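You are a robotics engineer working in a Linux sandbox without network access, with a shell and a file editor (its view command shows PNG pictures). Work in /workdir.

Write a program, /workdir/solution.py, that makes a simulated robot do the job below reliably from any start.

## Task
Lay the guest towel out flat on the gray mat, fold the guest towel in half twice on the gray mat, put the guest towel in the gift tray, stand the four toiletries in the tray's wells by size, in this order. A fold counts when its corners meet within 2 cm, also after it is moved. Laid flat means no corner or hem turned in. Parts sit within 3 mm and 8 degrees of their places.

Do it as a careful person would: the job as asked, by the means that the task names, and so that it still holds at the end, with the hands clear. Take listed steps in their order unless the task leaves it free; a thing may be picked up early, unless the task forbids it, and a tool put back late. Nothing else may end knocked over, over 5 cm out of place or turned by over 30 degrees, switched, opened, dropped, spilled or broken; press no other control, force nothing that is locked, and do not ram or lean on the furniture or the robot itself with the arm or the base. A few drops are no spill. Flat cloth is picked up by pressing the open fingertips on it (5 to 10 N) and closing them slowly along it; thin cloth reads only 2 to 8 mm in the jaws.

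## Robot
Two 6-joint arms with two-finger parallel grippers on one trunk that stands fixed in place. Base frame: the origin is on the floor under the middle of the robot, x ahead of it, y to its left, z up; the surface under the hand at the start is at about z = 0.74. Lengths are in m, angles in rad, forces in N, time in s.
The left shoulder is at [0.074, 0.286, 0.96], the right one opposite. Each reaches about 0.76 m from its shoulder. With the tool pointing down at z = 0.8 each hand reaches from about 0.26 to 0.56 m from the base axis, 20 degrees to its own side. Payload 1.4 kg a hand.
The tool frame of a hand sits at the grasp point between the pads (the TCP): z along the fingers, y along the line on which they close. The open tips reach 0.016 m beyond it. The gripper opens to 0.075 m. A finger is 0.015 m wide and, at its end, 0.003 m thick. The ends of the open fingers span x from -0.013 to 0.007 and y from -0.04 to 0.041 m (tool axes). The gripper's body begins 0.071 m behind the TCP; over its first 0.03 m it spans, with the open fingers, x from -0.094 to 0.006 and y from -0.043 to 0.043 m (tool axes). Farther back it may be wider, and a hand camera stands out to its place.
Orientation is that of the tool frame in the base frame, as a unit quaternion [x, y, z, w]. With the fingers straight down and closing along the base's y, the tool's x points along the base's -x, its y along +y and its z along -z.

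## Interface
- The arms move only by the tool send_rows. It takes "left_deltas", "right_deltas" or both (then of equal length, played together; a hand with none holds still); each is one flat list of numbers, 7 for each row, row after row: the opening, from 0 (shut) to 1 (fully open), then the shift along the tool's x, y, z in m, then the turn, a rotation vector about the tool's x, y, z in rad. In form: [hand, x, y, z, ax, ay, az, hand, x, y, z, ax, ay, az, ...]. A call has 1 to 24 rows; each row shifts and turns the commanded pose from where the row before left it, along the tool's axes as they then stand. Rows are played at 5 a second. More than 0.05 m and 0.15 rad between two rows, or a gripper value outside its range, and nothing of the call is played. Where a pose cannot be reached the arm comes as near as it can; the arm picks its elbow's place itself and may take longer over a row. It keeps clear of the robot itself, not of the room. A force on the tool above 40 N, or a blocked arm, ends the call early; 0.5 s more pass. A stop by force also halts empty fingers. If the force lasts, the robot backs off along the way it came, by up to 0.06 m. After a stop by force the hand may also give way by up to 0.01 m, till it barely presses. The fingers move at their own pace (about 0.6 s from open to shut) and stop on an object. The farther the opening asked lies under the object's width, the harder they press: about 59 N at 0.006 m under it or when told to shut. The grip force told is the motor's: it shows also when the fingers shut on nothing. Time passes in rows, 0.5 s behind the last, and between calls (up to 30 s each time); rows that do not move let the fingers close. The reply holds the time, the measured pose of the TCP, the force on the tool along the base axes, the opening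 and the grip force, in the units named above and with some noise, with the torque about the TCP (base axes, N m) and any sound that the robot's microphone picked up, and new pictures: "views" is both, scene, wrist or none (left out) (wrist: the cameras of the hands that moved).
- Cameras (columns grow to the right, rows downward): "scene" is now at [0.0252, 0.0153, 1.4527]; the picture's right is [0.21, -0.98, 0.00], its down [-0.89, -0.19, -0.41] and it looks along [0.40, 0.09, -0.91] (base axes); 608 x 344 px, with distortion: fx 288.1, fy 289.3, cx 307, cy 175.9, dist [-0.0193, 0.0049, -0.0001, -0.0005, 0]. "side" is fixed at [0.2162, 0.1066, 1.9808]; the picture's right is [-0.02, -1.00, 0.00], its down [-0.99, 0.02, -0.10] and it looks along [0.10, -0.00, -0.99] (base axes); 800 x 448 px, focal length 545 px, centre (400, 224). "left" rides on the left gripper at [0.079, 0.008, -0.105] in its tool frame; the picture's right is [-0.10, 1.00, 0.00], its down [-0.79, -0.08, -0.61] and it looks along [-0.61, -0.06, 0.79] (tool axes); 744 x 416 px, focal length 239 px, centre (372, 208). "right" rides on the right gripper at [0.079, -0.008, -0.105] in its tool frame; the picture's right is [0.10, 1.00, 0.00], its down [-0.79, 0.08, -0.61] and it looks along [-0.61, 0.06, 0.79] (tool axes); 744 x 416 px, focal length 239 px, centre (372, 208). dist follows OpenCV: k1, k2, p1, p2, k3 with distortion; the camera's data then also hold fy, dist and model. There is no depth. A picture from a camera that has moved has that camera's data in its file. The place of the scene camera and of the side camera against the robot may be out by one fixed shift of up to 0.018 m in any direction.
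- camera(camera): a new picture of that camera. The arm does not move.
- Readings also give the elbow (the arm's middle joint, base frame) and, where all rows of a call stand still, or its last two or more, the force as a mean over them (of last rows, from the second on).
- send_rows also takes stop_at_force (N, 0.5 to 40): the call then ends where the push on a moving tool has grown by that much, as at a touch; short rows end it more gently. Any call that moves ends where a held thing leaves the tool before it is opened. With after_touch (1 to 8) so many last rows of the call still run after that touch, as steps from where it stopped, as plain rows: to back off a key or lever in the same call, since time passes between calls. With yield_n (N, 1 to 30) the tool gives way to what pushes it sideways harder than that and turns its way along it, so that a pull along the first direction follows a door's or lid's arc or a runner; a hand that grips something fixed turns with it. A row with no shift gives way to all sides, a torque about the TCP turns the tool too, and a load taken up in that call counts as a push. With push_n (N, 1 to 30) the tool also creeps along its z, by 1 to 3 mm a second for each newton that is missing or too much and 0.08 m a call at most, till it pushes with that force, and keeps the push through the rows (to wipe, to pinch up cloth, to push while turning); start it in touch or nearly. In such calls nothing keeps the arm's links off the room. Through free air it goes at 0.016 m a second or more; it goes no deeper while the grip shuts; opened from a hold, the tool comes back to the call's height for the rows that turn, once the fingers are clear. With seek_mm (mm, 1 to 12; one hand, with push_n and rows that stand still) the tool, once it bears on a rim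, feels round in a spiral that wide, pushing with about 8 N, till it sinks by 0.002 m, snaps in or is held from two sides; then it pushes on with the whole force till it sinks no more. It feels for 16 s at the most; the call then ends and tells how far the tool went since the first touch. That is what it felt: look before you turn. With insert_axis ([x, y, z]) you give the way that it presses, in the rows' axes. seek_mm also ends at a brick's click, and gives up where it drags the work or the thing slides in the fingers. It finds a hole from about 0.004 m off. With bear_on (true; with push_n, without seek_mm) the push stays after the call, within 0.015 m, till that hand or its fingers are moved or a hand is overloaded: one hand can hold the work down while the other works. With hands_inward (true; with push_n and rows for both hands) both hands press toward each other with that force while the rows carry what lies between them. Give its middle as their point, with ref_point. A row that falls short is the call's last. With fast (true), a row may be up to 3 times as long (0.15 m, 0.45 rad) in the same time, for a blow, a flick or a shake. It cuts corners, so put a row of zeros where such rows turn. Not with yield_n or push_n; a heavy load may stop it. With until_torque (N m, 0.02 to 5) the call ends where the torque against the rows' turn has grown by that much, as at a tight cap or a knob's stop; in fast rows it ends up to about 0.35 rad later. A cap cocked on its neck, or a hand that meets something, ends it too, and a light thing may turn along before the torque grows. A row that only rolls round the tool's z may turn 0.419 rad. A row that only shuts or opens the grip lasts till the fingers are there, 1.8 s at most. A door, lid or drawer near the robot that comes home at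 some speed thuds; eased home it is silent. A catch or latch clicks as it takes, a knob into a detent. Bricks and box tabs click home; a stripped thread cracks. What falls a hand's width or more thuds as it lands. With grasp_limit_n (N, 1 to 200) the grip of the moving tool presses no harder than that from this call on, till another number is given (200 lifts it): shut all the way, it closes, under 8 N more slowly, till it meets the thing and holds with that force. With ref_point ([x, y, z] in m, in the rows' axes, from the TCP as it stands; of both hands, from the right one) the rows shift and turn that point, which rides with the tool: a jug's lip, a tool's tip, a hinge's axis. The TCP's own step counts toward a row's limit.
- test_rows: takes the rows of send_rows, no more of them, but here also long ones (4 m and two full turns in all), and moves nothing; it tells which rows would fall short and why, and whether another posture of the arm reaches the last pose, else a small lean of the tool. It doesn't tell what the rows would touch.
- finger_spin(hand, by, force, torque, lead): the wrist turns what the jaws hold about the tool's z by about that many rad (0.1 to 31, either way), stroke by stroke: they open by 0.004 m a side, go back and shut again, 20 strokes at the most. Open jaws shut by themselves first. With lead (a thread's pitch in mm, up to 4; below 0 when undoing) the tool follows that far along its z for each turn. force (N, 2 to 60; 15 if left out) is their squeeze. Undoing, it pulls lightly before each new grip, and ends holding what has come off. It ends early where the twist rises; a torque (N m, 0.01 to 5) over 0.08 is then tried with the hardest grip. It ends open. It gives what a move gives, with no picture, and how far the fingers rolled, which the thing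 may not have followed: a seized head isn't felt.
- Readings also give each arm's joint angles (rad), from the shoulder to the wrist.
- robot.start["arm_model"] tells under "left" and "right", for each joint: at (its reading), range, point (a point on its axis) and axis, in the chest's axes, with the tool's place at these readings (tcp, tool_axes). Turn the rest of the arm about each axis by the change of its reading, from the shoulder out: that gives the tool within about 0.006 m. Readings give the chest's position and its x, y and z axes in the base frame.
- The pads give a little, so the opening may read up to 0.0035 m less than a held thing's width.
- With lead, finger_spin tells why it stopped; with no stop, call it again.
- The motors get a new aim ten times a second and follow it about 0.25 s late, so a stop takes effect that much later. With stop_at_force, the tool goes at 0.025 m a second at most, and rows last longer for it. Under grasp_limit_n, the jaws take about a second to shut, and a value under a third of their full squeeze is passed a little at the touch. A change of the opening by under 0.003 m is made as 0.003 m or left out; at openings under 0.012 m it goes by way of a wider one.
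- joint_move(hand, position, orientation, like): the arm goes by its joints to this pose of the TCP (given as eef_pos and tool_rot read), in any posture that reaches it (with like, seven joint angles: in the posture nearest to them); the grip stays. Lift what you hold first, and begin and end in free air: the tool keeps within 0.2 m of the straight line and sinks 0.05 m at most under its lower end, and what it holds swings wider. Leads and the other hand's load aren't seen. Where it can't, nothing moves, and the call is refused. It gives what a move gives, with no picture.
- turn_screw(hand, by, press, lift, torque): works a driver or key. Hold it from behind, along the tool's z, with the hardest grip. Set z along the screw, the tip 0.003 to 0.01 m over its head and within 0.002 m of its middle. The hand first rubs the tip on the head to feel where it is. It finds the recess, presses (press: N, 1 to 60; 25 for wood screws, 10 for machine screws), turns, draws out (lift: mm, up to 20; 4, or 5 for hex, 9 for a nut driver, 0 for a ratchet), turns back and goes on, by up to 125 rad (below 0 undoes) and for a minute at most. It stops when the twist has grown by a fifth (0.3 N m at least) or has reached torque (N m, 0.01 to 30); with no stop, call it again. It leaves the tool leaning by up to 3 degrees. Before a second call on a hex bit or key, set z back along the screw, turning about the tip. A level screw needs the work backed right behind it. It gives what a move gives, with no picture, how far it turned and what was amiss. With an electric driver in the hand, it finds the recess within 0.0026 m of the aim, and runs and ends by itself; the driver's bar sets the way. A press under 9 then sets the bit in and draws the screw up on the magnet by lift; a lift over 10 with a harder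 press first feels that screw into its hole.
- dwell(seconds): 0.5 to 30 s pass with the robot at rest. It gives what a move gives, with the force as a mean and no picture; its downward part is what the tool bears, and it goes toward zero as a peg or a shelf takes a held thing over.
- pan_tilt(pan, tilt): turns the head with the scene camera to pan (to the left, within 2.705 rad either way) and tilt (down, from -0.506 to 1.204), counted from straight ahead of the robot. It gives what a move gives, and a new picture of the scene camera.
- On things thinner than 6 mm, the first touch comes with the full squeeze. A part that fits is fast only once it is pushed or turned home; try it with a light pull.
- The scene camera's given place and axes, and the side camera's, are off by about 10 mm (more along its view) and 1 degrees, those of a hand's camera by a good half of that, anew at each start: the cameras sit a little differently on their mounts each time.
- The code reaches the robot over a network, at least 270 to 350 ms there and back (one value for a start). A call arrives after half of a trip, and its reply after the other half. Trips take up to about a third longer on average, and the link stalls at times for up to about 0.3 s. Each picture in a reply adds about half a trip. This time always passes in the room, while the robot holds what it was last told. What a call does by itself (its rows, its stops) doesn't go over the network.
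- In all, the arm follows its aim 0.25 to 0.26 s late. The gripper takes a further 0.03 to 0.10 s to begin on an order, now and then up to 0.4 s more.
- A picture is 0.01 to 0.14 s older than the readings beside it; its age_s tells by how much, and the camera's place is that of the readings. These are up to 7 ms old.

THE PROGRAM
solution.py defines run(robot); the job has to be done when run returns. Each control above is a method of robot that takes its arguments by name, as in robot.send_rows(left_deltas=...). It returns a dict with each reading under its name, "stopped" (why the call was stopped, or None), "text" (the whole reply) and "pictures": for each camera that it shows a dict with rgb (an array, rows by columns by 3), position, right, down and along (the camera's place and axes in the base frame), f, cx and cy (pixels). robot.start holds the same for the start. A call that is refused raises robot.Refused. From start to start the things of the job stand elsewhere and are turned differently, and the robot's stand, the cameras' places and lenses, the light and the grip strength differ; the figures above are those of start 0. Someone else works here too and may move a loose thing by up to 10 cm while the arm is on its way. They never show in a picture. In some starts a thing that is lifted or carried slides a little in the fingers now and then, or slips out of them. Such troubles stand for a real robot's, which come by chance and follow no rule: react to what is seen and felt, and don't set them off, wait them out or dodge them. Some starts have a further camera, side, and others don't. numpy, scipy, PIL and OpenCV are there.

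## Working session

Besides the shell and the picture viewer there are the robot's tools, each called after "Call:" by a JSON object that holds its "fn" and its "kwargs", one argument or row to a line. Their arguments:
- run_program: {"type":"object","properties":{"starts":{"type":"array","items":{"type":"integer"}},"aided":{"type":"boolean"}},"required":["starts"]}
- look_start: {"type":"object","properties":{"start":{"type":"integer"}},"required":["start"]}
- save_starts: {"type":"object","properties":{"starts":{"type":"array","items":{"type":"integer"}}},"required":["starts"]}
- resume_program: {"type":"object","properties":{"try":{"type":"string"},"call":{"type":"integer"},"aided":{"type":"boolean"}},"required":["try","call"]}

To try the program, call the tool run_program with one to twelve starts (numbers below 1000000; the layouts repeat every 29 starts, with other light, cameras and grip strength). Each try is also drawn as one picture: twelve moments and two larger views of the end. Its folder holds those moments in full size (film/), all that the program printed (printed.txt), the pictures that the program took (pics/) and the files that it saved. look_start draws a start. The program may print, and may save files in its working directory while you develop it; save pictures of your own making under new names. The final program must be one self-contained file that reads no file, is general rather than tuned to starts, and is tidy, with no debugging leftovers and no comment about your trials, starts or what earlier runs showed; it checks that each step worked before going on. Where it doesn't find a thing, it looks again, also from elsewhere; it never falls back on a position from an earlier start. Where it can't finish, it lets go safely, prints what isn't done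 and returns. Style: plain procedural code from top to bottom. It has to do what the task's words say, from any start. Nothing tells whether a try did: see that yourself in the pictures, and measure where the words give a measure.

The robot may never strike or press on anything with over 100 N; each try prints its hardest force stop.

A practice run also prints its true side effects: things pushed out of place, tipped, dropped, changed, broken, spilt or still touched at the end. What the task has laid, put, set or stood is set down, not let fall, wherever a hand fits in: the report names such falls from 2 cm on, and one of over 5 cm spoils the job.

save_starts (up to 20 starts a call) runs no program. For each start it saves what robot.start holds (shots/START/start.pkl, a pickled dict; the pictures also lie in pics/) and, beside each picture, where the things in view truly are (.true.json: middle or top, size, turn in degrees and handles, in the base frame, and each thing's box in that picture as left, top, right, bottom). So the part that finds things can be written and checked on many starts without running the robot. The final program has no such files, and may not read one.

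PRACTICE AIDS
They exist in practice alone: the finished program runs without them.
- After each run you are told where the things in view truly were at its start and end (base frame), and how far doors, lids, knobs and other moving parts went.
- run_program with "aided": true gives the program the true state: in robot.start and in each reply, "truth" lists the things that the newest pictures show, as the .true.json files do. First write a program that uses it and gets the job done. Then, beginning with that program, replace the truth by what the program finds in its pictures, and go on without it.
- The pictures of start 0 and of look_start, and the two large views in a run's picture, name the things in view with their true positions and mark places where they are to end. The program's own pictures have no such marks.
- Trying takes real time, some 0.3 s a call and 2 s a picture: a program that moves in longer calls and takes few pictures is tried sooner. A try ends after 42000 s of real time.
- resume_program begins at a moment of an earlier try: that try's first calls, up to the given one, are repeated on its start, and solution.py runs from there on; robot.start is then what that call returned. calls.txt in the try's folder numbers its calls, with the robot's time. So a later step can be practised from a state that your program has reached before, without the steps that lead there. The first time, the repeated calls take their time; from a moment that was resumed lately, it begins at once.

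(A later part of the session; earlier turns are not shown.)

```bash
cd /workdir; cat src/i_fold.py
```

```text
# ---------------------------------------------------------------- folding

POISE, MEET = 0.028, 0.0195
STRIP_HALF, PACKET_HALF = np.array([0.185, 0.062]), np.array([0.101, 0.07])


def turned_over(grip, corner, outward, inset, flap):
    """The grip as it lays its edge, turned over, on a corner that lies below; so much cloth unrolls from the fingers."""
    end = landing(corner - outward * inset, -grip["inward"], -grip["side"], flap, grip["layers"], MAT_TOP + LAYER * grip["layers"])
    return {**end, "corner": corner, "outward": outward, "tilt": grip["tilt"], "jaw": grip["jaw"] + 0.015}


def follow_edge(hand, end):
    """Shift an edge's place with the hem below it, as the slanted hand's camera has just seen that."""
    corner = edge_near(seen(hand), end["corner"], -end["inward"], end["outward"], MAT_TOP + 0.003)
    log("edge", end["corner"], corner, fingertip(hand))
    tw("hover")
    if corner is not None:
        end.update(spot=end["spot"] + corner - end["corner"], corner=corner)


def follow_corner(hand, end, limit):
    """Shift an edge's place with the corner below it, as the hand's camera has just seen that."""
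    level = end["floor"] + 0.5 * (end["floor"] - MAT_TOP) - 0.002
    corner = corner_near(seen(hand), end["corner"], -end["inward"], end["outward"], level)
    log("far", hand, end["corner"], corner, (fingertip(hand)[:2] - (end["corner"] if corner is None else corner)) @ end["inward"], fingertip(hand)[2] - MAT_TOP)
    if corner is not None and length(corner - end["corner"]) < limit:
        end.update(spot=end["spot"] + corner - end["corner"], corner=corner)


def follow_hem(ends, hands, limit, gap):
    """Let these hands follow their corners, and keep the two places a gap apart, so that the held hem isn't stretched."""
    for hand in hands:
        follow_corner(hand, ends[hand], limit)
    apart = ends["left"]["spot"] - ends["right"]["spot"]
    log("gap", length(apart) - gap)
    for hand, end in ends.items():
        end["spot"] = end["spot"] - SIDE[hand] * unit(apart) * (length(apart) - gap) / 2
    tw("hover")


def lay_on(ends, gap):
    """Line the held hem up with the corners below while the layers still slide on each other, then set it straight down."""
    follow_hem(ends, HANDS, 0.05, gap)
    for hand, end in ends.items():
        fit_turn(hand, end)
    for stop in ((0.034, 0.042, 0.3), (0.006, 0.058, 0.1)):
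        if not carry({h: [hover(end, *stop)] * 3 for h, end in ends.items()}, 0.015, "wrist"):
            return False
        follow_hem(ends, HANDS, 0.018, gap)
    move({h: [clamp_step(end, 0.0, UP * POISE, 3)] for h, end in ends.items()})
    for k in range(3):
        goals = {h: clamp_step(end, 0.0, UP * POISE)[:2] for h, end in ends.items()}
        off = {h: goal for h, goal in goals.items() if not k or length(goal[0] - measured(h)[0]) > 0.003}
        if not off or not correct(off, "wrist"):
            break
        follow_hem(ends, off, 0.018, gap)
    set_down(ends, POISE, 0.035)
    return True


def first_fold(rim):
    """Lift the near hem, which draws the far one within reach, and lay it on that."""
    near_left, near_right, _, _ = corners_of(rim)
    along = unit(near_left - near_right)
    ahead, grips, ends = -left_of(along), {}, {}

    def track_of(grip):
        return [hover(grip, *stop) for stop in ((0.0, 0.03, 0.3), (-0.02, 0.15, 0.2), (0.0, 0.11, 0.0), (0.04, 0.075, -0.3))]
    for hand, corner in (("right", near_right), ("left", near_left)):
        grips[hand] = clamp(corner - SIDE[hand] * along * INSET, ahead, -1, play=0.15)
        steady_tilt(hand, grips[hand], track_of)
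    if not take(grips, rim):
        return False
    gap = length(fingertip("left") - fingertip("right")) - V["slack"]
    if not carry({h: track_of(grip) + track_of(grip)[-1:] for h, grip in grips.items()}, 0.025, "wrist"):
        return False
    for hand, grip in grips.items():
        outward = SIDE[hand] * along
        ends[hand] = turned_over(grip, grip["spot"] + ahead * 0.135 + outward * INSET, outward, INSET + SIDE[hand] * V["glide"], V["flap1"][hand])
    return lay_on(ends, gap)


def slant_for(hand, end, height, slope, most, jaw):
    """The largest cant with which a hand can set an edge down and slip out from under it, and what it then lacks in reach or room."""
    cants = np.arange(most, 0.25, -0.05)
    tip, (yaw, _, tilt) = hover(end, 0.0, height, 0.0)
    axes = grip_axes(np.column_stack([np.full(len(cants), yaw), end["side"] * cants, np.full(len(cants), tilt)]))
    lack = sum(shortfall(hand, tip + at(-end["inward"], slope) * out, axes, jaw) for out in np.linspace(0, way_out(end, slope), 5))
    return cants[lack.argmin()], lack.min()


def second_fold(rim):
    """Lay the strip's left end on its right one. The fingers roll over with it, so that its two layers stay together."""
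    near_moves, _, stays, moves = corners_of(rim)
    along = unit(stays - moves)
    grip = clamp(moves + unit(near_moves - moves) * 0.027, along, -1, 0.05, 2, play=0.15)
    radius, high = (length(stays - moves) - 0.09) / 2, LONG / 2 - 0.045

    def track_of(grip):
        arc = ((0.7, 0.4), (1.1, 0.2), (1.5, 0.0), (1.85, -0.2), (2.15, -0.35))
        return [hover(grip, 0.012, 0.035, 0.5)] + [hover(grip, radius * (1 - np.cos(a)), high * np.sin(a), cant) for a, cant in arc]
    log("fold2", steady_tilt("left", grip, track_of))
    track = track_of(grip)
    if not take({"left": grip}, rim, V["squeeze"]) or not carry({"left": track + track[-1:]}, 0.025, "wrist"):
        return False
    end = turned_over(grip, stays, left_of(along), 0.024 - V["across2"], 0.04 + V["short2"])
    follow_corner("left", end, 0.08)
    end["turn"] = grip["turn"] * [1, 1, 0]
    cant = slant_for("left", end, 0.016, 0.15, 0.95, 0.026)[0]
    if not carry({"left": [hover(end, 0.025, 0.075, 0.45)] * 2}, 0.015, "wrist"):
        return False
    follow_corner("left", end, 0.03)
    if not carry({"left": [hover(end, 0.004, 0.045, cant)] * 2}, 0.015, "wrist"):
        return False
    follow_edge("left", end)
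    cant = slant_for("left", end, 0.016, 0.15, cant, 0.026)[0]
    move({"left": [air_step("left", *hover(end, 0.0, 0.027, cant), rows=3)]})
    for k in range(3):
        goal = air_step("left", *hover(end, 0.0, 0.027, cant))[:2]
        if k and length(goal[0] - measured("left")[0]) < 0.003 or not correct({"left": goal}, "wrist"):
            break
        follow_edge("left", end)
    tw("held2")
    slip_out("left", end, 0.011, 0.15, 0.012)
    return True


def open_second(rim, pose, half):
    """Turn the folded towel's upper half back, so that it lies as a strip again."""
    inward = -ray(pose[2])
    grip = {**clamp(from_frame(half - [0, 0.027], pose), inward, 1, 0.045, 1, 0.15, MAT_TOP + 3 * LAYER), "rise": V["rise4"]}
    end = landing(from_frame(half - [LONG + 0.015, 0.027], pose), -inward, -1, 0.035, 2)

    def track_of(grip):
        return [hover(grip, *stop) for stop in ((0.01, 0.03, 0.5), (0.05, 0.09, 0.3), (0.14, 0.125, 0.0), (0.23, 0.09, -0.3))]
    steady_tilt("left", grip, track_of)
    fit_turn("left", end)
    if not take({"left": grip}, rim, 12) or not carry({"left": track_of(grip) + [hover(end, 0.0, 0.04, 0.3)]}, 0.025):
        return False
    poise({"left": end})
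    set_down({"left": end}, 0.012, 0.03)
    return True


# ---------------------------------------------------------------- carrying the folded towel

def packet_grip(make, pose, half, side, floor):
    """A grip on the folded towel's open end; its frame's x runs to that end, and the corners lie to the left."""
    grip = make(from_frame(half - [0, V["inset3"]], pose), -ray(pose[2]), side, V["depth3"], 4, play=0.1, floor=floor)
    if floor > MAT_TOP:
        grip["jaw"] = grip["depth"] + 0.008
    return {**grip, "pose": pose, "hang": 2 * half[0] - grip["depth"] - 0.01, "cant": V["cant3"], "force": V["force3"]}


def laying_packet(end):
    """The track that brushes the hanging packet down, and slants the fingers so that they can slip out."""
    hang, cant = end["hang"], end["cant"]
    return laying(end, hang, V["drag3"])[:2] + [hover(end, hang + V["drag3"] - 0.08, hang - 0.05, 0.7 * cant), hover(end, 0.0, 0.03, cant)]


def strain(hand, grip):
    """What a grip on all layers costs a hand: it holds them best upright, within easy reach."""
    out = grip["spot"] - arm_base(hand)
    return fit_turn(hand, grip) + 3 * abs(grip["turn"][1]) + 3 * max(length(out) - 0.42, 0) + 0.1 * abs(wrap(grip["yaw"] - heading(out)))


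def landing_strain(hand, end):
    """Choose the hand's tilt and cant for laying the packet down and the slope at which it leaves; tells what they cost."""
    options = []
    for tilt in (0.0, 0.12, -0.12, 0.25, -0.25):
        for slope in (0.45, 0.75, 1.1):
            cant, lack = slant_for(hand, {**end, "turn": (end["yaw"], tilt, 0.0)}, 0.02, slope, end["cant"], 0.036)
            options.append((4 * abs(tilt) + 6 * max(0.72 - cant, 0) + 0.6 * (slope - 0.45) + 10 * (lack > 0) + lack, tilt, cant, slope))
    cost, tilt, cant, slope = min(options)
    end.update(turn=np.array([end["yaw"], tilt, 0.0]), cant=cant, slope=slope)
    if cost < 12:
        cost += max(eased(hand, tip, wish, 0.008)[1] for tip, wish in laying_packet(end))
    return cost + 2 * max(length(end["spot"] - arm_base(hand)) - 0.42, 0)


def landings(half, goals, floor):
    """For each hand and each side of its jaws, the cheapest way to lay the packet down at one of the goals."""
    found = []
    for hand in HANDS:
        for side in (1, -1):
            ends = [packet_grip(landing, goal, half, side, floor) for goal in goals]
            costs = [landing_strain(hand, end) for end in ends]
            found.append((min(costs), hand, ends[np.argmin(costs)]))
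    log("landings", [(round(float(c), 2), h, e["side"], round(float(e["cant"]), 2), round(float(e["pose"][2]), 2)) for c, h, e in found])
    return sorted(found, key=lambda option: option[0])


def plan_carry(pose, half, options):
    """The cheapest way from a pose to one of the landings: its cost, the hand, and the two grips."""
    plans = []
    for cost, hand, end in options:
        grip = packet_grip(clamp, pose, half, end["side"], ground(pose[:2]))
        plans.append((cost + strain(hand, grip), hand, grip, end))
    return min(plans, key=lambda plan: plan[0])


def tray_poses(half):
    """The two ways in which the folded towel can lie in the tray's compartment, with the spare length at its open end."""
    lies = state["tray"][2] + np.array([0.5, -0.5]) * np.pi
    return [np.append(from_frame(COMPARTMENT, state["tray"]) - ray(lie) * np.clip(0.107 - half[0], 0, 0.015), lie) for lie in lies]


def handy_pose(pose, half, options):
    """A pose on the mat, near this one, from which the folded towel goes best to one of the landings, and what that costs."""
    found = [(np.inf, pose)]
    for turned in -np.array([0.5, 0.65, 0.8, 1.0, 1.15]) * np.pi:
        goals = [np.append(spot, state["place"][2] + turned) for spot in from_frame(plan_grid(0.03, (0.08, -0.16), (0.18, 0.15)).reshape(-1, 2), state["place"])]
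        edges = np.array([from_frame(box_points([*-half, 0], [*half, 0], (5, 5, 1))[:, :2], goal) for goal in goals])
        free = (room_around(edges).min(1) > 0.035) & (box_distance(in_frame(edges, state["mat"]), MAT).max(1) < -0.01)
        for cost, hand, end in options[:2]:
            grips = [packet_grip(clamp, goal, half, end["side"], MAT_TOP) for goal in np.array(goals)[free]]
            prices = [3 * max(length(grip["spot"] - arm_base(hand)) - 0.4, 0) + 3 * max(0.3 - grip["spot"][0], 0) + length(grip["pose"][:2] - pose[:2])
                      + 0.1 * abs(wrap(grip["pose"][2] - pose[2])) for grip in grips]
            found += [(cost + prices[k] + strain(hand, grips[k]), grips[k]["pose"]) for k in np.argsort(prices)[:12:3]]
    log("handy", min(found, key=lambda option: option[0]))
    return min(found, key=lambda option: option[0])[::-1]


def follow_tray(end):
    """Shift a landing in the tray with the tray, if the head's picture shows that it has been moved."""
    before, tray = state["tray"], tray_near(without_load(look("scene")))
    log("tray now", None if tray is None else tray - before)
    if tray is not None and 0.015 < length(tray[:2] - before[:2]) < 0.13 and abs(wrap(tray[2] - before[2])) < 0.5:
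        note_tray(tray)
        turned = wrap(tray[2] - before[2])
        end.update(spot=from_frame(in_frame(end["spot"], before), tray), inward=ray(heading(end["inward"]) + turned), turn=end["turn"] + [turned, 0, 0])


def carry_packet(rim, hand, grip, end):
    """Hang the folded towel up by all its layers at its open end, and lay it down as the end grip tells."""
    log("carry", hand, grip["side"], grip["turn"], end["turn"], end["cant"], end["slope"], end["pose"])
    if not take({hand: grip}, rim, V["squeeze3"]):
        return False
    tw("nipped")
    hang, (top, wish) = end["hang"], laying_packet(end)[0]
    passed = np.linspace(grip["spot"] + grip["inward"] * 0.8 * hang, top[:2], 20)
    under = [solid[3] for solid in state["solids"].values() if box_distance(in_frame(passed, solid[0]), solid[1]).min() < 0.13]
    high = max(max(under + [MAT_TOP]) + hang + 0.04, top[2])
    stops = (0.005, 0.04, 0.6), (0.25 * hang, 0.7 * hang, 0.4), (0.7 * hang, hang + 0.02, 0.2), (0.8 * hang, high - grip["floor"], 0.0)
    if not carry({hand: [hover(grip, *stop) for stop in stops]}, 0.03):
        return False
    first, places = aimed_angles(hand), sweep(hand, aimed_tip(hand), at(top, high), 4)
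    if not carry({hand: [(place, first + (unwound(hand, top, wish) - first) * k / 4) for k, place in enumerate(places)]}, 0.04):
        return False
    if end["floor"] > MAT_TOP:
        follow_tray(end)
    track = laying_packet(end)
    if not carry({hand: track[:1] * 4}, 0.03, DEV_BOTH):
        return False
    tw("over4")
    if not carry({hand: track}, 0.022):
        return False
    settle({hand: air_step(hand, *track[-1])[:2]}, 0.004, 1)
    slip_out(hand, end, 0.013, end["slope"], V["widen3"])
    state["open"] = heading(-end["inward"])
    return True
```

```bash
cd /workdir; cat src/l_main.py src/dev.py src/x17.py; echo; echo ---- x18; cat src/x18.py
```

```text
# ---------------------------------------------------------------- the job

def look_around():
    """Learn how the robot stands, and where mat, tray, board and toiletries are; returns whether the mat and the tray showed."""
    if not any(survey() and state["tray"] is not None for _ in range(3)):
        return False
    note_tray(state["tray"])
    for view in other_views():
        board = find_board(view, state["tray"])
        if board is not None:
            state["solids"]["board"] = board, BOARD_HALF, 0.0, BOARD_TOP
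            break
    return True


def folded_outline(size, facing, thick):
    """The folded towel's rim, pose and half size, and whether it is a rectangle of about this size."""
    rim, _ = towel_outline(thick)
    pose, half = packet_pose(rim, facing)
    log("packet", pose, half, round(area(rim) / (4 * half.prod()), 2))
    return rim, pose, half, np.abs(half - size).max() < 0.016 and area(rim) > 3.3 * half.prod()


def stack_span(stack):
    """How far apart the corners that a look has shown lie; a top layer that isn't smooth may hide more."""
    return np.inf if stack is None or stack[1] < 0.8 else widest(stack[0])


def packet_stack(pose, half):
    return peek_at_stack(from_frame(half, pose), ray(pose[2] + np.array([0, np.pi / 2])), ground(pose[:2]) + 0.018)


def packet_home():
    """The pose at which the left hand opens the second fold best."""
    place = state["place"]
    return np.append(from_frame([0.085, max(0.29 - place[1], -0.07)], place), place[2] - np.pi / 2)


def push_packet(pose, goal):
    if slide(pose[:2], goal[:2] - pose[:2], wrap(goal[2] - pose[2])):
        state["open"] = goal[2]; state["expect"] = goal


def fold_once(lies):
    """Lay the towel flat and fold it in half. Like the steps that follow, this returns how the towel then lies."""
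    take_stock(set())
    state["place"] = work_place()
    rim = lay_flat(lies)
    log("FLAT" if rim is not None else "NOT FLAT"); dev_variant(1)
    return "halved" if rim is not None and first_fold(rim) else "anyhow"


def fold_again():
    """Push the strip to where the left hand folds it best, check its corners, and fold it a second time."""
    place = state["place"]
    for pushed in (False, True):
        rim, _, _, regular = folded_outline(STRIP_HALF, place[2] - np.pi / 2, 0.008)
        dev_strip()
        if not regular:
            return "doubled"
        near_left, near_right, far_right, far_left = corners = corners_of(rim)
        spare = MAT[1] - 0.012 - in_frame(corners, state["mat"])[:, 1].max()
        leftward = np.clip(max(0.2 - far_right[1], 0.06 - room_around(corners).min()), 0, 0.12)
        shift = from_frame([np.clip(-in_frame(near_left, place)[0], -0.04, 0.03), min(leftward, spare)], place) - place[:2]
        if pushed or length(shift) < 0.025:
            break
        slide((near_left + far_left) / 2 + unit(far_right - far_left) * 0.06, shift)
    along = unit(far_right - far_left)
    for near, far, outward in ((near_right, far_right, along), (near_left, far_left, -along)) if spent() < 0.75 else ():
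        stack = peek_at_stack(far, np.array([left_of(along), outward]), MAT_TOP + 0.009)
        log("STRIP", round(length(far - near), 4), round(stack_span(stack), 4))
        if length(far - near) > V["width1"] or stack is not None and stack_span(stack) > V["meet1"]:
            return "doubled"
    state["open"] = heading(along); dev_variant(2)
    return "folded" if second_fold(rim) else "halved"


def check_fold():
    """See whether the corners meet on the mat; a top layer that falls short is first stroked out."""
    for stroked in (False, True):
        _, pose, half, regular = folded_outline(PACKET_HALF, state["open"], 0.016)
        tw("after stroke" if stroked else "fold2")
        if not regular:
            return "halved"
        stack = packet_stack(pose, half)
        log("FOLD", round(stack_span(stack), 4), stack)
        if stack_span(stack) < V["meet2"] or spent() > 0.75:
            return "ready"
        if stroked or stack_span(stack) > 0.04 or stack[0][0, 0] > stack[0][:, 0].max() - 0.012:
            break
        stroke("left", from_frame(half - [0.12, 0.028], pose), from_frame(half - [-0.005, 0.028], pose), 0.027)
    return "askew"


def put_in_tray():
    """Carry the folded towel into the tray; where it lies awkwardly for that, it is first pushed and turned on the mat."""
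    take_stock(set()); dev_variant(3)
    for pushed in (False, True):
        rim, pose, half, regular = folded_outline(PACKET_HALF, state["open"], 0.016)
        if not regular:
            return "anyhow"
        if pushed: tw("after slide")
        options = landings(half, tray_poses(half), FLOOR)
        cost, hand, grip, end = plan_carry(pose, half, options)
        log("plan", round(cost, 2), round(options[0][0], 2))
        goal, better = (pose, cost) if pushed or cost < options[0][0] + 0.8 else handy_pose(pose, half, options)
        if better > cost - 0.4:
            break
        push_packet(pose, goal)
    state["expect"] = end["pose"]
    return "in the tray" if cost < 16 and carry_packet(rim, hand, grip, end) else "folded"


def check_in_tray():
    """See whether the towel lies within the tray's compartment with its corners together; if they aren't, take it out again."""
    for pushed in (False, True):
        rim, pose, half, regular = folded_outline(PACKET_HALF, state["open"], 0.016)
        tw("after nudge" if pushed else "after tray")
        if not regular or ground(pose[:2]) < FLOOR:
            return "anyhow"
        local = in_frame(rim, state["tray"]) - COMPARTMENT
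        low, high = np.percentile(local, [2, 98], axis=0)
        log("lies", in_frame(pose, state["expect"]), wrap(pose[2] - state["expect"][2]), low + COMPARTMENT_HALF, COMPARTMENT_HALF - high)
        out = np.maximum(high, -low) > COMPARTMENT_HALF + 0.004
        if pushed or not out.any():
            break
        slide(pose[:2], from_frame(-out.astype(float) * (low + high) / 2, state["tray"]) - state["tray"][:2])
    stack = packet_stack(pose, half)
    log("TRAY", round(stack_span(stack), 4), stack)
    dev_feel(stack, pose, half)
    if stack_span(stack) < V["meet3"]:
        return "done"
    if spent() > 0.75:
        return "uneven"
    goals = [packet_home() + change for change in ([0, 0, 0], [0.04, 0, -np.pi / 2], [0.04, -0.06, -np.pi / 2])]
    goals = [goal for goal in goals if room_around(goal[:2]) > 0.11] or goals[:1]
    cost, hand, grip, end = plan_carry(pose, half, landings(half, goals, MAT_TOP))
    state["expect"] = end["pose"]
    return "anyhow" if cost > 16 else "askew" if carry_packet(rim, hand, grip, end) else "in the tray"


def unfold():
    """Undo a second fold that hasn't worked."""
    home = packet_home()
    for pushed in (False, True):
        rim, pose, half, regular = folded_outline(PACKET_HALF, state["open"], 0.016)
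        if not pushed: tw("before unfold")
        if not regular:
            return "anyhow"
        if pushed or length(pose[:2] - home[:2]) < 0.06 and abs(wrap(pose[2] - home[2])) < 0.25:
            break
        push_packet(pose, home)
    dev_variant(4)
    return "halved" if open_second(rim, pose, half) else "askew"


def fold_towel():
    """Work the towel from step to step, going back where one hasn't worked; returns how it lies in the end."""
    steps = {"halved": fold_again, "folded": check_fold, "ready": put_in_tray, "in the tray": check_in_tray, "askew": unfold}
    lies, passed = "heaped", []
    while lies not in ("done", "uneven") and spent() < 1:
        if dev_stop(lies): break
        if lies in steps and passed.count(lies) < 3:
            passed.append(lies)
            lies = steps[lies]()
        else:
            lies, passed = fold_once({"halved": "doubled"}.get(lies, lies)), []
        log("STATE", lies)
        let_go()
    return lies


def do_job():
    """Do the steps in their order; returns what isn't done."""
    if not look_around():
        return "the mat or the tray wasn't found, so nothing is done"
    state["berth"] = 0.015
    lies = fold_towel()
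    if lies not in ("done", "uneven"):
        return "the towel isn't folded and in the tray, and the toiletries aren't in their wells"
    state["berth"], state["solids"]["towel"] = 0.0, None
    note_tray(state["tray"])
    undone = [f"the {name} isn't in its well" for name in stand_toiletries()]
    return ", ".join(["the folded towel's corners don't meet"] * (lies == "uneven") + undone)


def run(robot):
    begin(robot)
    try:
        undone = do_job()
    except (robot.Refused, LookupError) as trouble:
        undone = f"the job was given up ({trouble})"
    let_go()
    park(HANDS)
    print("Not done: " + undone if undone else "Done.")

# ---- DEV
import os, pickle, time as _time
np.set_printoptions(precision=4,suppress=True,linewidth=200)
def startno(): return int(os.getcwd().split('start')[-1].split('_')[0])
def log(*a):
    with open('log.txt','a') as f: print(f"[{state['reply']['time_s']:.0f}]" if state else '',*a,file=f)
class Spy:
    def __init__(s,robot):
        os.makedirs('pics',exist_ok=True); s.r=robot; s.start=robot.start; s.Refused=robot.Refused; s.seen=set(os.listdir('pics')); s.n=0; s.t0=_time.time(); s.truth=robot.start.get('truth'); s.known={}; s.note(s.truth)
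        s.rec('start',{},robot.start,sorted(f for f in s.seen if f.endswith('png')))
    def note(s,t):
        for th in (t if isinstance(t,list) else t['things']) if t else []:
            if 'centre' in th: s.known[th['name']]=th
    def rec(s,name,kw,r,files):
        d={k:v for k,v in r.items() if k!='pictures'}
        d['pictures']={c:{k:v for k,v in p.items() if k!='rgb'} for c,p in (r.get('pictures') or {}).items()}
        with open('trace.pkl','ab') as f: pickle.dump(dict(n=s.n,call=name,kw=kw,reply=d,files=files,real=_time.time()-s.t0,aim=dict(state.get('aim',{})),mount=dict(state.get('mount',{})),st={k:state.get(k) for k in ('error','head','cast','mat','mount','tray','solids','things')}),f)
    def __getattr__(s,name):
        fn=getattr(s.r,name)
        def call(**kw):
            r=fn(**kw); s.n+=1
            now=set(os.listdir('pics')); files=sorted(f for f in now-s.seen if f.endswith('png')); s.seen=now
            s.rec(name,kw,r,files)
            if r.get('truth'): s.truth=r['truth']; s.note(s.truth)
            hs=[h for h in HANDS if h+'_deltas' in kw]
            with open('log.txt','a') as f:
                print(f"  #{s.n} t={r.get('time_s')} real={_time.time()-s.t0:.0f} {name}",{k:(len(v)//7 if 'deltas' in k else v) for k,v in kw.items()},
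                  *[f"{h[0]} {r[h+'_eef_pos']} F{r[h+'_ft_force']} w{r[h+'_grip_width']} g{r[h+'_finger_force']}" for h in hs if h+'_eef_pos' in r],(r.get('stopped') or '')[:90],['NOTE '+l[:170] for l in r['text'].split('\n') if 'out of reach' in l or 'leant' in l or 'sound' in l or 'thud' in l] or '',files,file=f)
            return r
        return call
def true_thing(name): return state['robot'].known.get(name)
def tw(tag=''):
    T=true_thing('guest towel')
    if T is None: log(tag,'no towel'); return state.get('T')
    c=np.array(T['own_corners']); state['T']=c
    log(tag,'TOWEL',c.tolist(),'open',T['lies_open'],'top',T['top_z'],'edges',np.round(np.linalg.norm(c-np.roll(c,-1,0),axis=1),3),'diag',np.round(np.linalg.norm(c[:2]-c[2:],axis=1),3))
    return c
def truth_solids():
    t,b=true_thing('gift tray'),true_thing('black prep board')
    if t: state['tray']=np.array([*t['centre'][:2],np.radians(t['yaw'])]); state['solids'].update(tray_solids(state['tray']))
    state['solids']['board']=(np.array([*b['centre'][:2],np.radians(b['yaw']+90)]) if b else state['mat']+[-0.01,-0.28,0],BOARD_HALF,0,BOARD_TOP)
    for k in ['hand cream pot','bath salts tube','rose oil vial','balm stick']:
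        t=true_thing(k)
        if t: state['solids'][k]=(np.array([*t['centre'][:2],0]),np.zeros(2),max(t['size'][:2])/2,t['foot_top_z'][1])
def next_job():
    import json,fcntl
    with open('/workdir/tmp/queue.json','r+') as f:
        fcntl.flock(f,fcntl.LOCK_EX); q=json.load(f); job=q.pop(0); f.seek(0); f.truncate(); json.dump(q,f)
    return job
def restore(run):
    t=state['reply']['time_s']; tr=[]
    with open(f'/workdir/runs/{run}/trace.pkl','rb') as f:
        while True:
            try: tr.append(pickle.load(f))
            except EOFError: break
    k=min(range(len(tr)-1),key=lambda k:abs((tr[k]['reply'].get('time_s') or -9)-t))
    state.update({a:b for a,b in tr[k+1]['st'].items() if b is not None}); state['aim']=tr[k+1]['aim']
    state['sent']={h:reading_for(h,*state['aim'][h]) for h in HANDS}
    state['jaw']={h:(0.0 if grip_width(h)<0.015 else min(grip_width(h),JAW)) for h in HANDS}
    for e in tr[:k+1]: state['robot'].note(e['reply'].get('truth'))
    log('restored',run,tr[k]['n'],t,tr[k]['reply']['time_s'])
def play(legs,**k):
    return move({h:[l[h] for l in legs] for h in legs[0]},**k)
NAMES={'pot':'hand cream pot','tube':'bath salts tube','vial':'rose oil vial','balm':'balm stick'}
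def off_truth(name,foot,axes):
    t=true_thing(NAMES[name])
    return 'no truth' if t is None else f"off {np.round((foot+axes[:,2]*TOILETRIES[name][4]/2-t['centre'])*1000,1)} tilt {np.degrees(np.arccos(min(axes[2,2],1))):.0f}/{t['tilt']}"
def truth_in_well(name):
    t,y=true_thing(NAMES[name]),true_thing('gift tray')
    if t is None or y is None: return 'no truth'
    return f"TRUE {np.round((t['centre'][:2]-from_frame([WELL_LINE,WELLS[name][0]],np.array([*y['centre'][:2],np.radians(y['yaw'])])))*1000,1)} z {t['foot_top_z'][0]} tilt {t['tilt']}"
def true_pair(a,b):
    if state.get('T') is None: return '??'
    return ''.join('ABCD'[d.argmin()] if d.min()<0.02 else '-' for d in [length(state['T'][:,:2]-p) for p in (a,b)])
def dev_late(): return state['reply']['time_s']>state.get('late',1e9)

DEV_VIEWS,DEV_SCENE,DEV_BOTH=None,None,None
V=dict(limit=6000,end=1000,brush=0.024,thin=0.001,slack=0.004,glide=0.002,flap1=dict(left=0.040,right=0.039),width1=0.134,meet1=0.015,
       squeeze=5.5,across2=-0.002,short2=0.006,meet2=0.024,rise4=0.0005,
       inset3=0.035,depth3=0.05,cant3=0.75,force3=6.5,drag3=0.01,squeeze3=12,widen3=0.02,meet3=0.0)
COUNT={}
def now(): return state['reply']['time_s']
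def fake(): return 'fake' in os.getcwd()
def spent(): return 1.01*(now()>V['end'])
def dev_stop(lies): return False
def dev_strip(): tw('fold1')
def dev_stack(found,corner,axes,cost): tw('peek'); log('stack',None if found is None else (np.round(corner+found[0]@axes,4).tolist(),round(float(found[1]),2)),axes.tolist(),round(cost,2))
def dev_feel(stack,pose,half):
    if stack is None: return
    axes=ray(pose[2]+np.array([0,np.pi/2])); outer=stack[0].max(0)
    spots=from_frame(half,pose)+(outer-np.array([[0.06,0.05],[0.026,0.026],[0.018,0.018],[0.011,0.011]]))@axes
    log('FEEL',np.round((np.array(feel(spots,pose[2]+np.pi/4,FLOOR+0.015))-FLOOR)*1000,1).tolist(),np.round(spots,4).tolist())
    park(HANDS); look('scene'); tw('after feel')
def dev_variant(stage):
    v=startno()//29%12; k=COUNT[stage]=COUNT.get(stage,v-1)+1
    if stage==1: V.update(slack=(0.004,0.012)[k%2],brush=(0.021,0.027)[k//2%2],thin=(0.0005,0.0015)[k//3%2])
    if stage==2: V.update(squeeze=(5.5,12)[(k+v//2)%2])
    if stage==3: k+=2*(k-v); V.update(depth3=(0.05,0.06)[k%2],force3=(6.5,12)[k//2%2],inset3=(0.03,0.045)[k//4%2],squeeze3=(12,200)[(k+k//2+k//4)%2])
    if stage<4: log(V)
real_look_around,job=look_around,run
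def look_around():
    if fake(): survey(); truth_solids(); return True
    ok=real_look_around(); log('survey',ok,state.get('mat'),state.get('tray'),true_thing('gift tray'),state['solids'].get('board')); state['late']=V['end']+150
    return ok
if 'fake' in os.getcwd():
    def take_stock(s): return s
def run(robot):
    if startno()//29%3==0: V['meet3']=1.0
    try: job(Spy(robot))
    except Exception:
        import traceback; log('ERROR',traceback.format_exc()); print(traceback.format_exc()[-300:])

---- x18

DEV_VIEWS,DEV_SCENE,DEV_BOTH=None,None,None
V=dict(limit=6000)
def fake(): return 'fake' in os.getcwd()
DIRS=[(dx,np.cos(e),np.sin(e)) for e in (0.15,0.3,0.45,0.6) for dx in (0.0,-0.2,-0.45,-0.9)]
def run(robot):
    robot=Spy(robot); begin(robot); v=startno()//29%12; log('survey',survey()); truth_solids(); park(['right'])
    state['place']=state['mat']; y0=state['mat'][1]-0.02; rng=np.random.default_rng(v)
    def touch(R,spot,jaw,tag):
        P=hand_points('left',jaw)@R.T; low=P[P[:,2].argmin()]; p=at(spot,MAT_TOP+0.012)-low
        move({'left':[step(state['aim']['left'][0]*[1,1,0]+UP*0.93),step([0.36,y0,0.93],grip_axes([-0.4,0,0])),step(p*[1,1,0]+UP*0.91,R,jaw),step(p+UP*0.03),step(p,rows=3),step(rows=2)]},0.06)
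        down=(-state['aim']['left'][1][2]).tolist()
        for _ in range(2): move({'left':[step(rows=14)]},push_n=5.0,insert_axis=down)
        p,R=measured('left'); log('TOUCH',tag,(-R[2]).round(4).tolist(),round(p[2]-MAT_TOP,4),round(grip_width('left'),4),state['reply']['left_ft_force'],p.round(3))
    touch(grip_axes([0,0,0]),np.array([0.33,y0]),0.0,'ref')
    for k in range(4):
        d=unit(DIRS[(4*v+k+v//4)%16]); jaw=(0.0,0.04,0.075)[v//4]; opts=[]
        for s in (1,-1):
            base=upright(-d*[1,s,1]).T
            for yaw in np.arange(36)*np.pi/18:
                for x in (0.26,0.3,0.34):
                    R=turn(UP*yaw)@base; P=hand_points('left',jaw)@R.T; low=P[P[:,2].argmin()]; p=at([x,y0],MAT_TOP)-low
                    m=min(reach_margin('left',p+UP*z,R) for z in (-0.02,0.1)); Q=p+P
                    room=min(clearance(Q+UP*0.012).min()-0.011,0)-np.maximum(0.16-length(Q[Q[:,2]<0.8,:2]-state['mat'][:2]-[0.02,0.19]),0).max()
                    opts.append((-min(m,0.4)-30*room+0.3*abs(joint_angles('left',p,R)[0][5]),R,np.array([x,y0])))
        c,R,spot=min(opts,key=lambda o:o[0]); log('opt',c,R@d)
        if c<0.3: touch(R,spot,jaw,k)
    move({'left':[step(state['aim']['left'][0]+UP*0.08)]})
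```

```bash
cd /workdir; cat tools/ops.py; python tools/ops.py 032 | cut -c1-200 | head -90
```

```text
# ops.py RUN : corner offsets (cm; along = toward the open end, across = toward the hems) after each fold / carry
import sys,re,glob,numpy as np
for d in sorted(glob.glob(f'/workdir/runs/{sys.argv[1]}_*')):
    out=[]; order=None; w=''; txt=open(d+'/log.txt').read(); new="'meet3'" in txt; way=-1 if new or "'way': -1" in txt else 1; pk=None
    for l in open(d+'/log.txt'):
        if l.startswith('  #'): continue
        if re.match(r"\[\d+\] \{",l): V=eval(l[l.index('{'):]); cfg=' '.join(str(V.get(k)) for k in sys.argv[2:])
        m=re.match(r'\[\d+\] packet \[(.*?)\]',l)
        if m: pk=float(m[1].split()[2])
        m=re.match(r'\[\d+\] (STATE .*|STRIP .*|FOLD \S+|TRAY \S+|FEEL \[.*?\]|ERROR|NOT FLAT|FLAT)',l)
        if m and new and out and len(out[-1])<200: out[-1]+=' | '+m[1].replace('STATE ','')
        m=re.match(r"\[\d+\] how (.*)",l)
        if m: w+=' '+m[1].replace(' ','')
        m=re.match(r'\[(\d+)\] closed \w+ \[.*?\] ([\d.]+)',l)
        if m: w+=' w%.1f'%(1000*float(m[2]))
        m=re.match(r'\[\d+\] slip \[.*?\] \[(.*?)\]',l)
        if m: w+=' cant%.2f'%abs(float(m[1].split()[1]))
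        if 'FLAT' in l: w=''
        if 'MISS' in l and order is not None: out.append('   MISS'+w); w=''
        m=re.match(r'\[(\d+)\] (fold1|fold2|before unfold|after \w+) TOWEL (\[\[.*?\]\]) open \S+ top (\S+)',l)
        if not m: continue
        c=np.array(eval(m[3]))*100
        if m[2]=="fold1":
            y=np.argsort(c[:,1]); R=y[:2][np.argsort(c[y[:2],2])]; L=y[2:][np.argsort(c[y[2:],2])]; order=[L[0],L[1],R[1],R[0]][::way]; c=c[order]
            al=(c[0]-c[3])[:2]; al/=np.linalg.norm(al); hd=np.arctan2(al[1],al[0]); M=np.array([al,[way*al[1],-way*al[0]]]).T
            out.append('   %3s fold1 stays(%+.1f %+.1f) moves(%+.1f %+.1f) top %.1f'%(m[1],*(c[1]-c[0])[:2]@M,*(c[2]-c[3])[:2]@M,float(m[4])*100-74.1)+w); w=''; continue
        c=c[order]; rest=open(d+'/log.txt').read().split(l)[-1]; p=re.match(r'\[\d+\] packet \[(.*?)\]',re.sub(r'  #.*\n','',rest))
        if new: hd=pk
        elif p and m[2]!='held2': hd=float(p[1].split()[2])
        al=np.array([np.cos(hd),np.sin(hd)]); o=(c-c[0])[:,:2]@np.array([al,[way*al[1],-way*al[0]]]).T; D=np.linalg.norm(o[:,None]-o,axis=-1)
        out.append('   %3s %-10s al %+.1f %+.1f %+.1f  ac %+.1f %+.1f %+.1f  z %s gap %.1f span %.1f top %.1f'%(m[1],m[2],*o[1:,0],*o[1:,1],np.round(c[:,2]-c[:,2].min(),1),o[2,0]-o[3,0],D.max(),float(m[4])*100-74.1)+w+(' <'+cfg+'>')*(m[2] in('after tray',) and len(sys.argv)>2)); w=''
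    print(d[-9:],*[o+'\n' for o in out],end='\n' if not out else '')
start3132    304 fold1 stays(-0.5 +0.4) moves(+0.5 +0.2) top 2.2 w4.2 w5.0
    323 fold1 stays(-0.5 +0.4) moves(+0.5 +0.2) top 2.3 | STRIP 0.1247 0.0033 | STRIP 0.1275 0.0067 | folded
    371 fold2      al -0.4 -0.3 -1.4  ac +0.5 +1.1 +1.2  z [0.  0.4 1.6 2.1] gap 1.1 span 1.9 top 4.1 w16.7 cant0.75 | FOLD 0.0107 | ready | in the tray
    426 after tray al +0.0 -0.1 -1.4  ac +1.1 +1.7 +2.6  z [0.  0.2 1.5 2. ] gap 1.3 span 3.0 top 5.2 w20.0 cant0.65
    441 after nudge al +0.1 -0.1 -1.4  ac +1.1 +1.6 +2.6  z [0.  0.2 1.2 1.8] gap 1.3 span 3.0 top 5.0 | TRAY 0.0236 | FEEL [13.5, 13.3, 11.2, 7.7]
    488 after feel al +0.0 -0.2 -1.4  ac +1.3 +1.8 +2.9  z [0.  0.2 1.1 1.2] gap 1.2 span 3.2 top 5.0 | done
start3164    215 fold1 stays(-0.7 -0.0) moves(+1.9 -0.5) top 2.2 w4.8 w4.1
    229 fold1 stays(-0.7 -0.1) moves(+1.7 -0.7) top 2.2 | STRIP 0.127 0.0058 | STRIP 0.1233 0.0176 | doubled
    MISS w5.9 w5.5 w4.8 w5.0 w6.6 w5.2 w6.4 w2.9 w5.5 w2.9 w6.2 w2.7 w4.9 w4.8 w3.6
    MISS w6.9 w4.2 w3.6
    MISS
    MISS | NOT FLAT | anyhow
start3195    206 fold1 stays(-1.7 +0.3) moves(+1.3 -1.4) top 2.4 w4.1 w2.9
    223 fold1 stays(-1.8 +0.3) moves(+1.1 -1.3) top 2.4 | STRIP 0.1241 0.0143 | STRIP 0.128 0.0176 | doubled | FLAT | halved
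    533 fold1 stays(-0.3 -2.1) moves(+1.6 -0.6) top 2.2 w2.6 w5.5
    548 fold1 stays(-0.3 -2.1) moves(+1.5 -0.5) top 2.1 | STRIP 0.1281 0.0205 | doubled | FLAT | halved
    815 fold1 stays(-0.8 -0.6) moves(+1.1 -0.7) top 2.3 w2.6 w5.2
    829 fold1 stays(-0.7 -0.6) moves(+1.0 -0.5) top 2.2 | STRIP 0.1255 0.006 | STRIP 0.1277 0.0072 | folded
    876 fold2      al -0.3 +1.7 +1.3  ac -0.1 +0.8 +1.6  z [0.  0.5 0.  2.2] gap 0.3 span 2.3 top 3.9 w9.6 cant0.70 | FOLD 0.0082 | ready
    900 after slide al -0.3 +1.7 +1.3  ac -0.1 +0.8 +1.5  z [0.  0.5 0.  2.2] gap 0.4 span 2.3 top 3.9 | in the tray
    945 after tray al +7.9 +10.9 +10.5  ac +4.2 +5.1 +6.1  z [0.2 0.  0.  1. ] gap 0.5 span 12.1 top 7.5 w8.4 cant0.61
    961 after nudge al +8.0 +11.0 +10.6  ac +4.0 +4.8 +5.9  z [0.  0.  0.  1.1] gap 0.4 span 12.1 top 7.0 | TRAY 0.0037 | FEEL [9.9, 8.8, 7.9, 6.4]
    1009 after feel al +8.0 +11.0 +10.5  ac +4.1 +4.9 +6.0  z [0.  0.  0.  1.1] gap 0.4 span 12.1 top 7.0 | uneven
start3227    220 fold1 stays(-0.6 +0.1) moves(+1.3 -0.1) top 2.8 w4.9 w3.8
    233 fold1 stays(-0.6 +0.2) moves(+1.2 -0.1) top 2.7 | STRIP 0.1278 0.0056 | STRIP 0.1292 0.0085 | folded
    278 fold2      al -0.3 +0.2 -0.5  ac +0.2 +0.6 +0.9  z [0.  0.6 1.  2.1] gap 0.7 span 1.0 top 3.9 w11.9 cant0.75 | FOLD 0.008 | ready
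    301 after slide al -0.3 +0.3 -0.6  ac +0.1 +0.6 +0.8  z [0.  0.6 1.  2.1] gap 0.9 span 1.0 top 3.9 | in the tray
    346 after tray al +0.6 +0.8 +0.3  ac +1.0 +1.5 +2.0  z [0.  0.2 0.6 1.6] gap 0.5 span 2.1 top 5.2 w19.2 cant0.77
    361 after nudge al +0.7 +0.9 +0.3  ac +1.1 +1.5 +2.0  z [0.  0.2 0.7 1.5] gap 0.6 span 2.1 top 5.2 | TRAY 0.0082 | FEEL [11.2, 11.0, 10.1, 8.2]
    409 after feel al +0.6 +0.8 +0.2  ac +1.1 +1.6 +2.4  z [0.  0.3 0.8 1.5] gap 0.7 span 2.4 top 5.3 | done
start3258    203 fold1 stays(-1.9 +0.2) moves(+1.9 -1.0) top 3.3 w2.9 w3.8 | STRIP 0.1157 inf | doubled
    MISS w6.3 w3.4 w6.1 w2.7 w5.9 w3.4 w2.3 w5.9 w0.0 | FLAT | halved
    810 fold1 stays(-1.2 -0.8) moves(+1.2 -0.8) top 2.9 w4.3 w4.3
    824 fold1 stays(-1.2 -0.7) moves(+0.9 -0.8) top 2.5 | STRIP 0.1286 0.0106 | STRIP 0.128 0.0101 | folded
    871 fold2      al -1.1 -0.8 -1.4  ac -0.9 +0.4 +1.5  z [0.  0.6 0.8 2. ] gap 0.7 span 2.4 top 3.9 w12.2 cant0.85 | FOLD 0.0213 | ready
    897 after slide al -1.0 -0.8 -1.2  ac -0.8 +0.5 +1.4  z [0.  0.6 0.8 1.7] gap 0.4 span 2.2 top 4.0 | in the tray
    942 after tray al +0.7 +1.0 +0.3  ac -1.1 +0.4 +2.5  z [0.  2.2 2.1 2.7] gap 0.7 span 3.7 top 5.5 w14.6 cant0.75 | TRAY 0.0228 | FEEL [14.5, 14.7, 10.2, 5.6]
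    988 after feel al +2.0 +2.2 +2.0  ac -1.5 +0.4 +2.4  z [0.  0.4 0.3 0.2] gap 0.2 span 3.9 top 5.0 | askew
start3290    198 fold1 stays(-1.0 +0.0) moves(+1.3 -0.2) top 2.2 w3.8 w3.2
    212 fold1 stays(-1.0 +0.1) moves(+1.2 -0.2) top 2.2 | STRIP 0.1249 0.0092 | STRIP 0.1237 0.0133 | folded
    260 fold2      al -0.8 +2.8 +2.8  ac -0.0 +1.2 +1.3  z [0.  0.5 0.  0.6] gap 0.0 span 3.8 top 3.7 w10.1 cant0.75 | FOLD 0.0019 | ready | in the tray
    312 after tray al +18.5 +22.7 +23.2  ac +10.7 +9.8 +9.8  z [0.  1.4 1.4 1.8] gap -0.5 span 25.2 top 7.9 w20.6 cant0.72 | anyhow
    MISS w8.8 w6.6 w5.9 w3.8 | FLAT | anyhow | FLAT | anyhow | FLAT | anyhow | FLAT | anyhow | FLAT | anyhow | FLAT | anyhow | FLAT | anyhow | FLAT | anyhow | FLAT | anyhow | FLAT | anyhow | FLAT | an
start3321    874 fold1 stays(-1.3 -0.3) moves(+1.4 -0.9) top 2.2 w3.6 w7.9
    888 fold1 stays(-1.3 -0.4) moves(+1.1 -0.9) top 2.2 | STRIP 0.1241 0.009 | STRIP 0.1292 0.014 | folded
    933 fold2      al -0.8 +0.2 -3.7  ac -0.4 -1.6 -0.1  z [0.  0.6 1.3 3.4] gap 3.9 span 4.2 top 5.0 w8.6 cant0.80 | FOLD inf | askew
    940 before unfold al -0.8 +0.2 -3.7  ac -0.4 -1.6 -0.1  z [0.  0.6 1.3 3.4] gap 3.9 span 4.2 top 4.9 | halved
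    979 fold1 stays(-22.5 -2.8) moves(+1.8 -1.9) top 3.3 w10.6 | doubled | NOT FLAT | anyhow
start3352    164 fold1 stays(-0.7 +0.3) moves(+1.6 -0.1) top 2.2 w3.9 w3.9
    178 fold1 stays(-0.8 +0.3) moves(+1.4 -0.3) top 2.2 | STRIP 0.1286 0.0085 | STRIP 0.1246 0.0133 | folded
    226 fold2      al -0.5 +1.4 +1.4  ac +0.3 +2.0 +2.2  z [0.  0.5 0.  0.8] gap -0.0 span 2.7 top 4.2 w12.0 cant0.60 | FOLD 0.0024 | ready | in the tray
    278 after tray al -0.6 +1.9 +1.9  ac -0.3 +1.7 +2.0  z [0.  0.5 0.  0.6] gap 0.0 span 3.4 top 5.2 w10.1 cant0.70
    293 after nudge al -0.6 +1.9 +1.7  ac -0.3 +1.8 +2.0  z [0.  0.5 0.  0.6] gap 0.1 span 3.3 top 5.2 | TRAY 0.0046 | FEEL [6.3, 5.9, 4.2, 2.6]
    343 after feel al -0.6 +1.8 +2.0  ac -0.3 +1.7 +2.3  z [0.  0.5 0.  0.4] gap -0.3 span 3.7 top 5.2 | askew
    386 before unfold al -0.1 +1.8 +2.0  ac -1.2 +1.0 +1.4  z [0.  0.6 0.  0.5] gap -0.2 span 3.3 top 3.4 w11.0 cant0.70 | halved
    442 fold1 stays(-0.1 -1.3) moves(+6.5 +2.5) top 4.2 w6.2
    456 fold1 stays(-0.2 -1.3) moves(+6.7 +2.4) top 3.5 | STRIP 0.1261 0.0115 | STRIP 0.0824 inf | doubled | NOT FLAT | anyhow
start3384    204 fold1 stays(-0.3 -0.4) moves(+1.0 -0.4) top 2.1 w5.0 w3.8
    218 fold1 stays(-0.3 -0.3) moves(+1.0 -0.4) top 2.0 | STRIP 0.1254 0.0023 | STRIP 0.1232 0.0095 | folded
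    265 fold2      al -0.1 +0.1 -0.6  ac -0.2 +1.1 +1.5  z [0.  0.6 0.5 1.5] gap 0.7 span 1.8 top 3.7 w12.6 cant0.66 | FOLD 0.0066 | ready | in the tray
    320 after tray al +0.9 +1.1 +1.3  ac -0.3 +1.1 +1.7  z [0.  0.6 0.9 2.9] gap -0.2 span 2.1 top 5.0 w20.5 cant0.71
    335 after nudge al +0.9 +1.2 +1.4  ac -0.2 +1.2 +1.7  z [0.  0.6 1.  3.1] gap -0.2 span 2.2 top 5.0 | TRAY 0.0033 | FEEL [6.9, 8.2, 8.2, 5.5]
    382 after feel al +0.5 +0.9 +0.7  ac -0.5 +1.1 +1.9  z [0.  0.2 0.  1.1] gap 0.2 span 2.4 top 5.0 | askew
    427 before unfold al +1.0 +2.0 +1.4  ac -0.7 +0.7 +1.4  z [0.  0.1 0.  0.7] gap 0.6 span 2.1 top 3.5 w14.8 cant0.70 | halved
    465 fold1 stays(-22.4 -4.9) moves(+3.1 -1.5) top 3.0 w9.2 | doubled | FLAT | halved
    847 fold1 stays(-0.9 -0.4) moves(+1.7 -0.5) top 3.3 w2.7 w2.9
    861 fold1 stays(-0.8 -0.2) moves(+1.2 -0.6) top 2.9 | STRIP 0.1251 0.0036 | STRIP 0.1266 0.0102 | folded
    913 fold2      al -0.6 -0.1 -0.5  ac +0.1 +0.5 +1.5  z [0.  0.5 1.1 1.5] gap 0.4 span 1.6 top 4.1 w10.3 cant0.59 | FOLD 0.003 | ready | in the tray
    968 after tray al +0.1 +1.2 +0.8  ac +0.7 +1.6 +3.1  z [0.  0.4 0.6 0.7] gap 0.3 span 3.2 top 6.4 w19.4 cant0.75
    984 after nudge al +0.2 +1.4 +1.0  ac +0.6 +1.6 +2.9  z [0.  0.5 0.6 0.6] gap 0.3 span 3.1 top 6.3 | TRAY 0.003 | FEEL [10.5, 8.2, 5.6, 3.1]
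    1035 after feel al +0.2 +1.6 +1.4  ac +0.7 +1.7 +3.2  z [0.  0.4 0.5 0.2] gap 0.3 span 3.5 top 6.2 | uneven
start3415    209 fold1 stays(-0.8 -1.1) moves(+1.2 -1.5) top 2.1 w2.5 w4.2
    227 fold1 stays(-0.8 -1.1) moves(+1.2 -1.5) top 2.1 | STRIP 0.1279 0.0114 | STRIP 0.1288 0.0143 | folded
    272 fold2      al -0.6 +0.4 -0.5  ac -1.0 -1.0 +0.6  z [0.  0.6 1.2 1. ] gap 0.9 span 1.8 top 3.9 w9.0 cant0.65 | FOLD 0.0095 | ready | in the tray
    323 after tray al +0.3 +1.0 +0.5  ac -0.7 -0.7 +1.6  z [0.  1.5 1.7 2.6] gap 0.6 span 2.4 top 5.5 w12.0 cant0.74
    338 after nudge al +0.5 +1.3 +0.6  ac -1.0 -0.8 +1.4  z [0.  1.4 1.7 2.8] gap 0.7 span 2.4 top 5.3 | TRAY 0.0263 | FEEL [8.4, 8.7, 7.0, 4.4]
    388 after feel al +0.4 +1.4 +0.7  ac -0.6 -0.4 +2.2  z [0.  0.2 0.5 0. ] gap 0.7 span 2.8 top 5.1 | done
start3447    646 fold1 stays(-0.3 -0.7) moves(+1.3 -0.6) top 2.2 w4.2 w6.1
    660 fold1 stays(-0.4 -0.7) moves(+1.1 -0.7) top 2.1 | STRIP 0.1286 0.0054 | STRIP 0.1251 0.01 | folded
    711 fold2      al -0.0 +0.5 -0.2  ac -0.8 +0.1 +0.7  z [0.  0.6 0.9 1.5] gap 0.7 span 1.5 top 3.9 w11.4 cant0.80 | FOLD 0.0087 | ready
    738 after slide al -0.1 +0.3 -0.4  ac -0.8 +0.0 +0.5  z [0.  0.6 1.  1.5] gap 0.7 span 1.3 top 3.9 | in the tray
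    781 after tray al +1.1 +1.3 +0.2  ac -1.4 -0.5 +0.6  z [0.  0.5 1.4 1.5] gap 1.1 span 2.2 top 5.8 w11.0 cant0.74 | TRAY 0.017 | FEEL [12.4, 12.2, 10.8, 7.2]
    829 after feel al +1.0 +1.2 +0.1  ac -1.4 -0.5 +0.7  z [0.  0.5 1.3 1.4] gap 1.1 span 2.3 top 5.8 | askew
    872 before unfold al +1.7 +1.7 +0.9  ac -4.1 -3.6 -2.7  z [0.  0.4 1.4 1.6] gap 0.8 span 4.4 top 3.3 w10.6 cant0.51 | halved
    931 fold1 stays(-24.1 +0.8) moves(-1.7 +2.0) top 4.2 w10.3 | doubled | NOT FLAT | anyhow
start3478    203 fold1 stays(-0.8 -1.6) moves(+1.7 -1.1) top 2.2 w2.5 w3.9
    217 fold1 stays(-0.8 -1.5) moves(+1.6 -1.2) top 2.2 | STRIP 0.127 0.0151 | doubled | FLAT | halved
    522 fold1 stays(-0.1 -1.3) moves(+1.3 -0.3) top 2.3 w4.5 w3.6
    536 fold1 stays(-0.1 -1.3) moves(+1.2 -0.4) top 2.1 | STRIP 0.1276 0.0122 | STRIP 0.1263 0.0107 | folded
    587 fold2      al -0.2 +0.5 -0.6  ac -1.2 -0.5 +0.4  z [0.  0.6 0.9 2.7] gap 1.1 span 1.6 top 5.1 w12.3 cant0.75 | FOLD inf | askew
```

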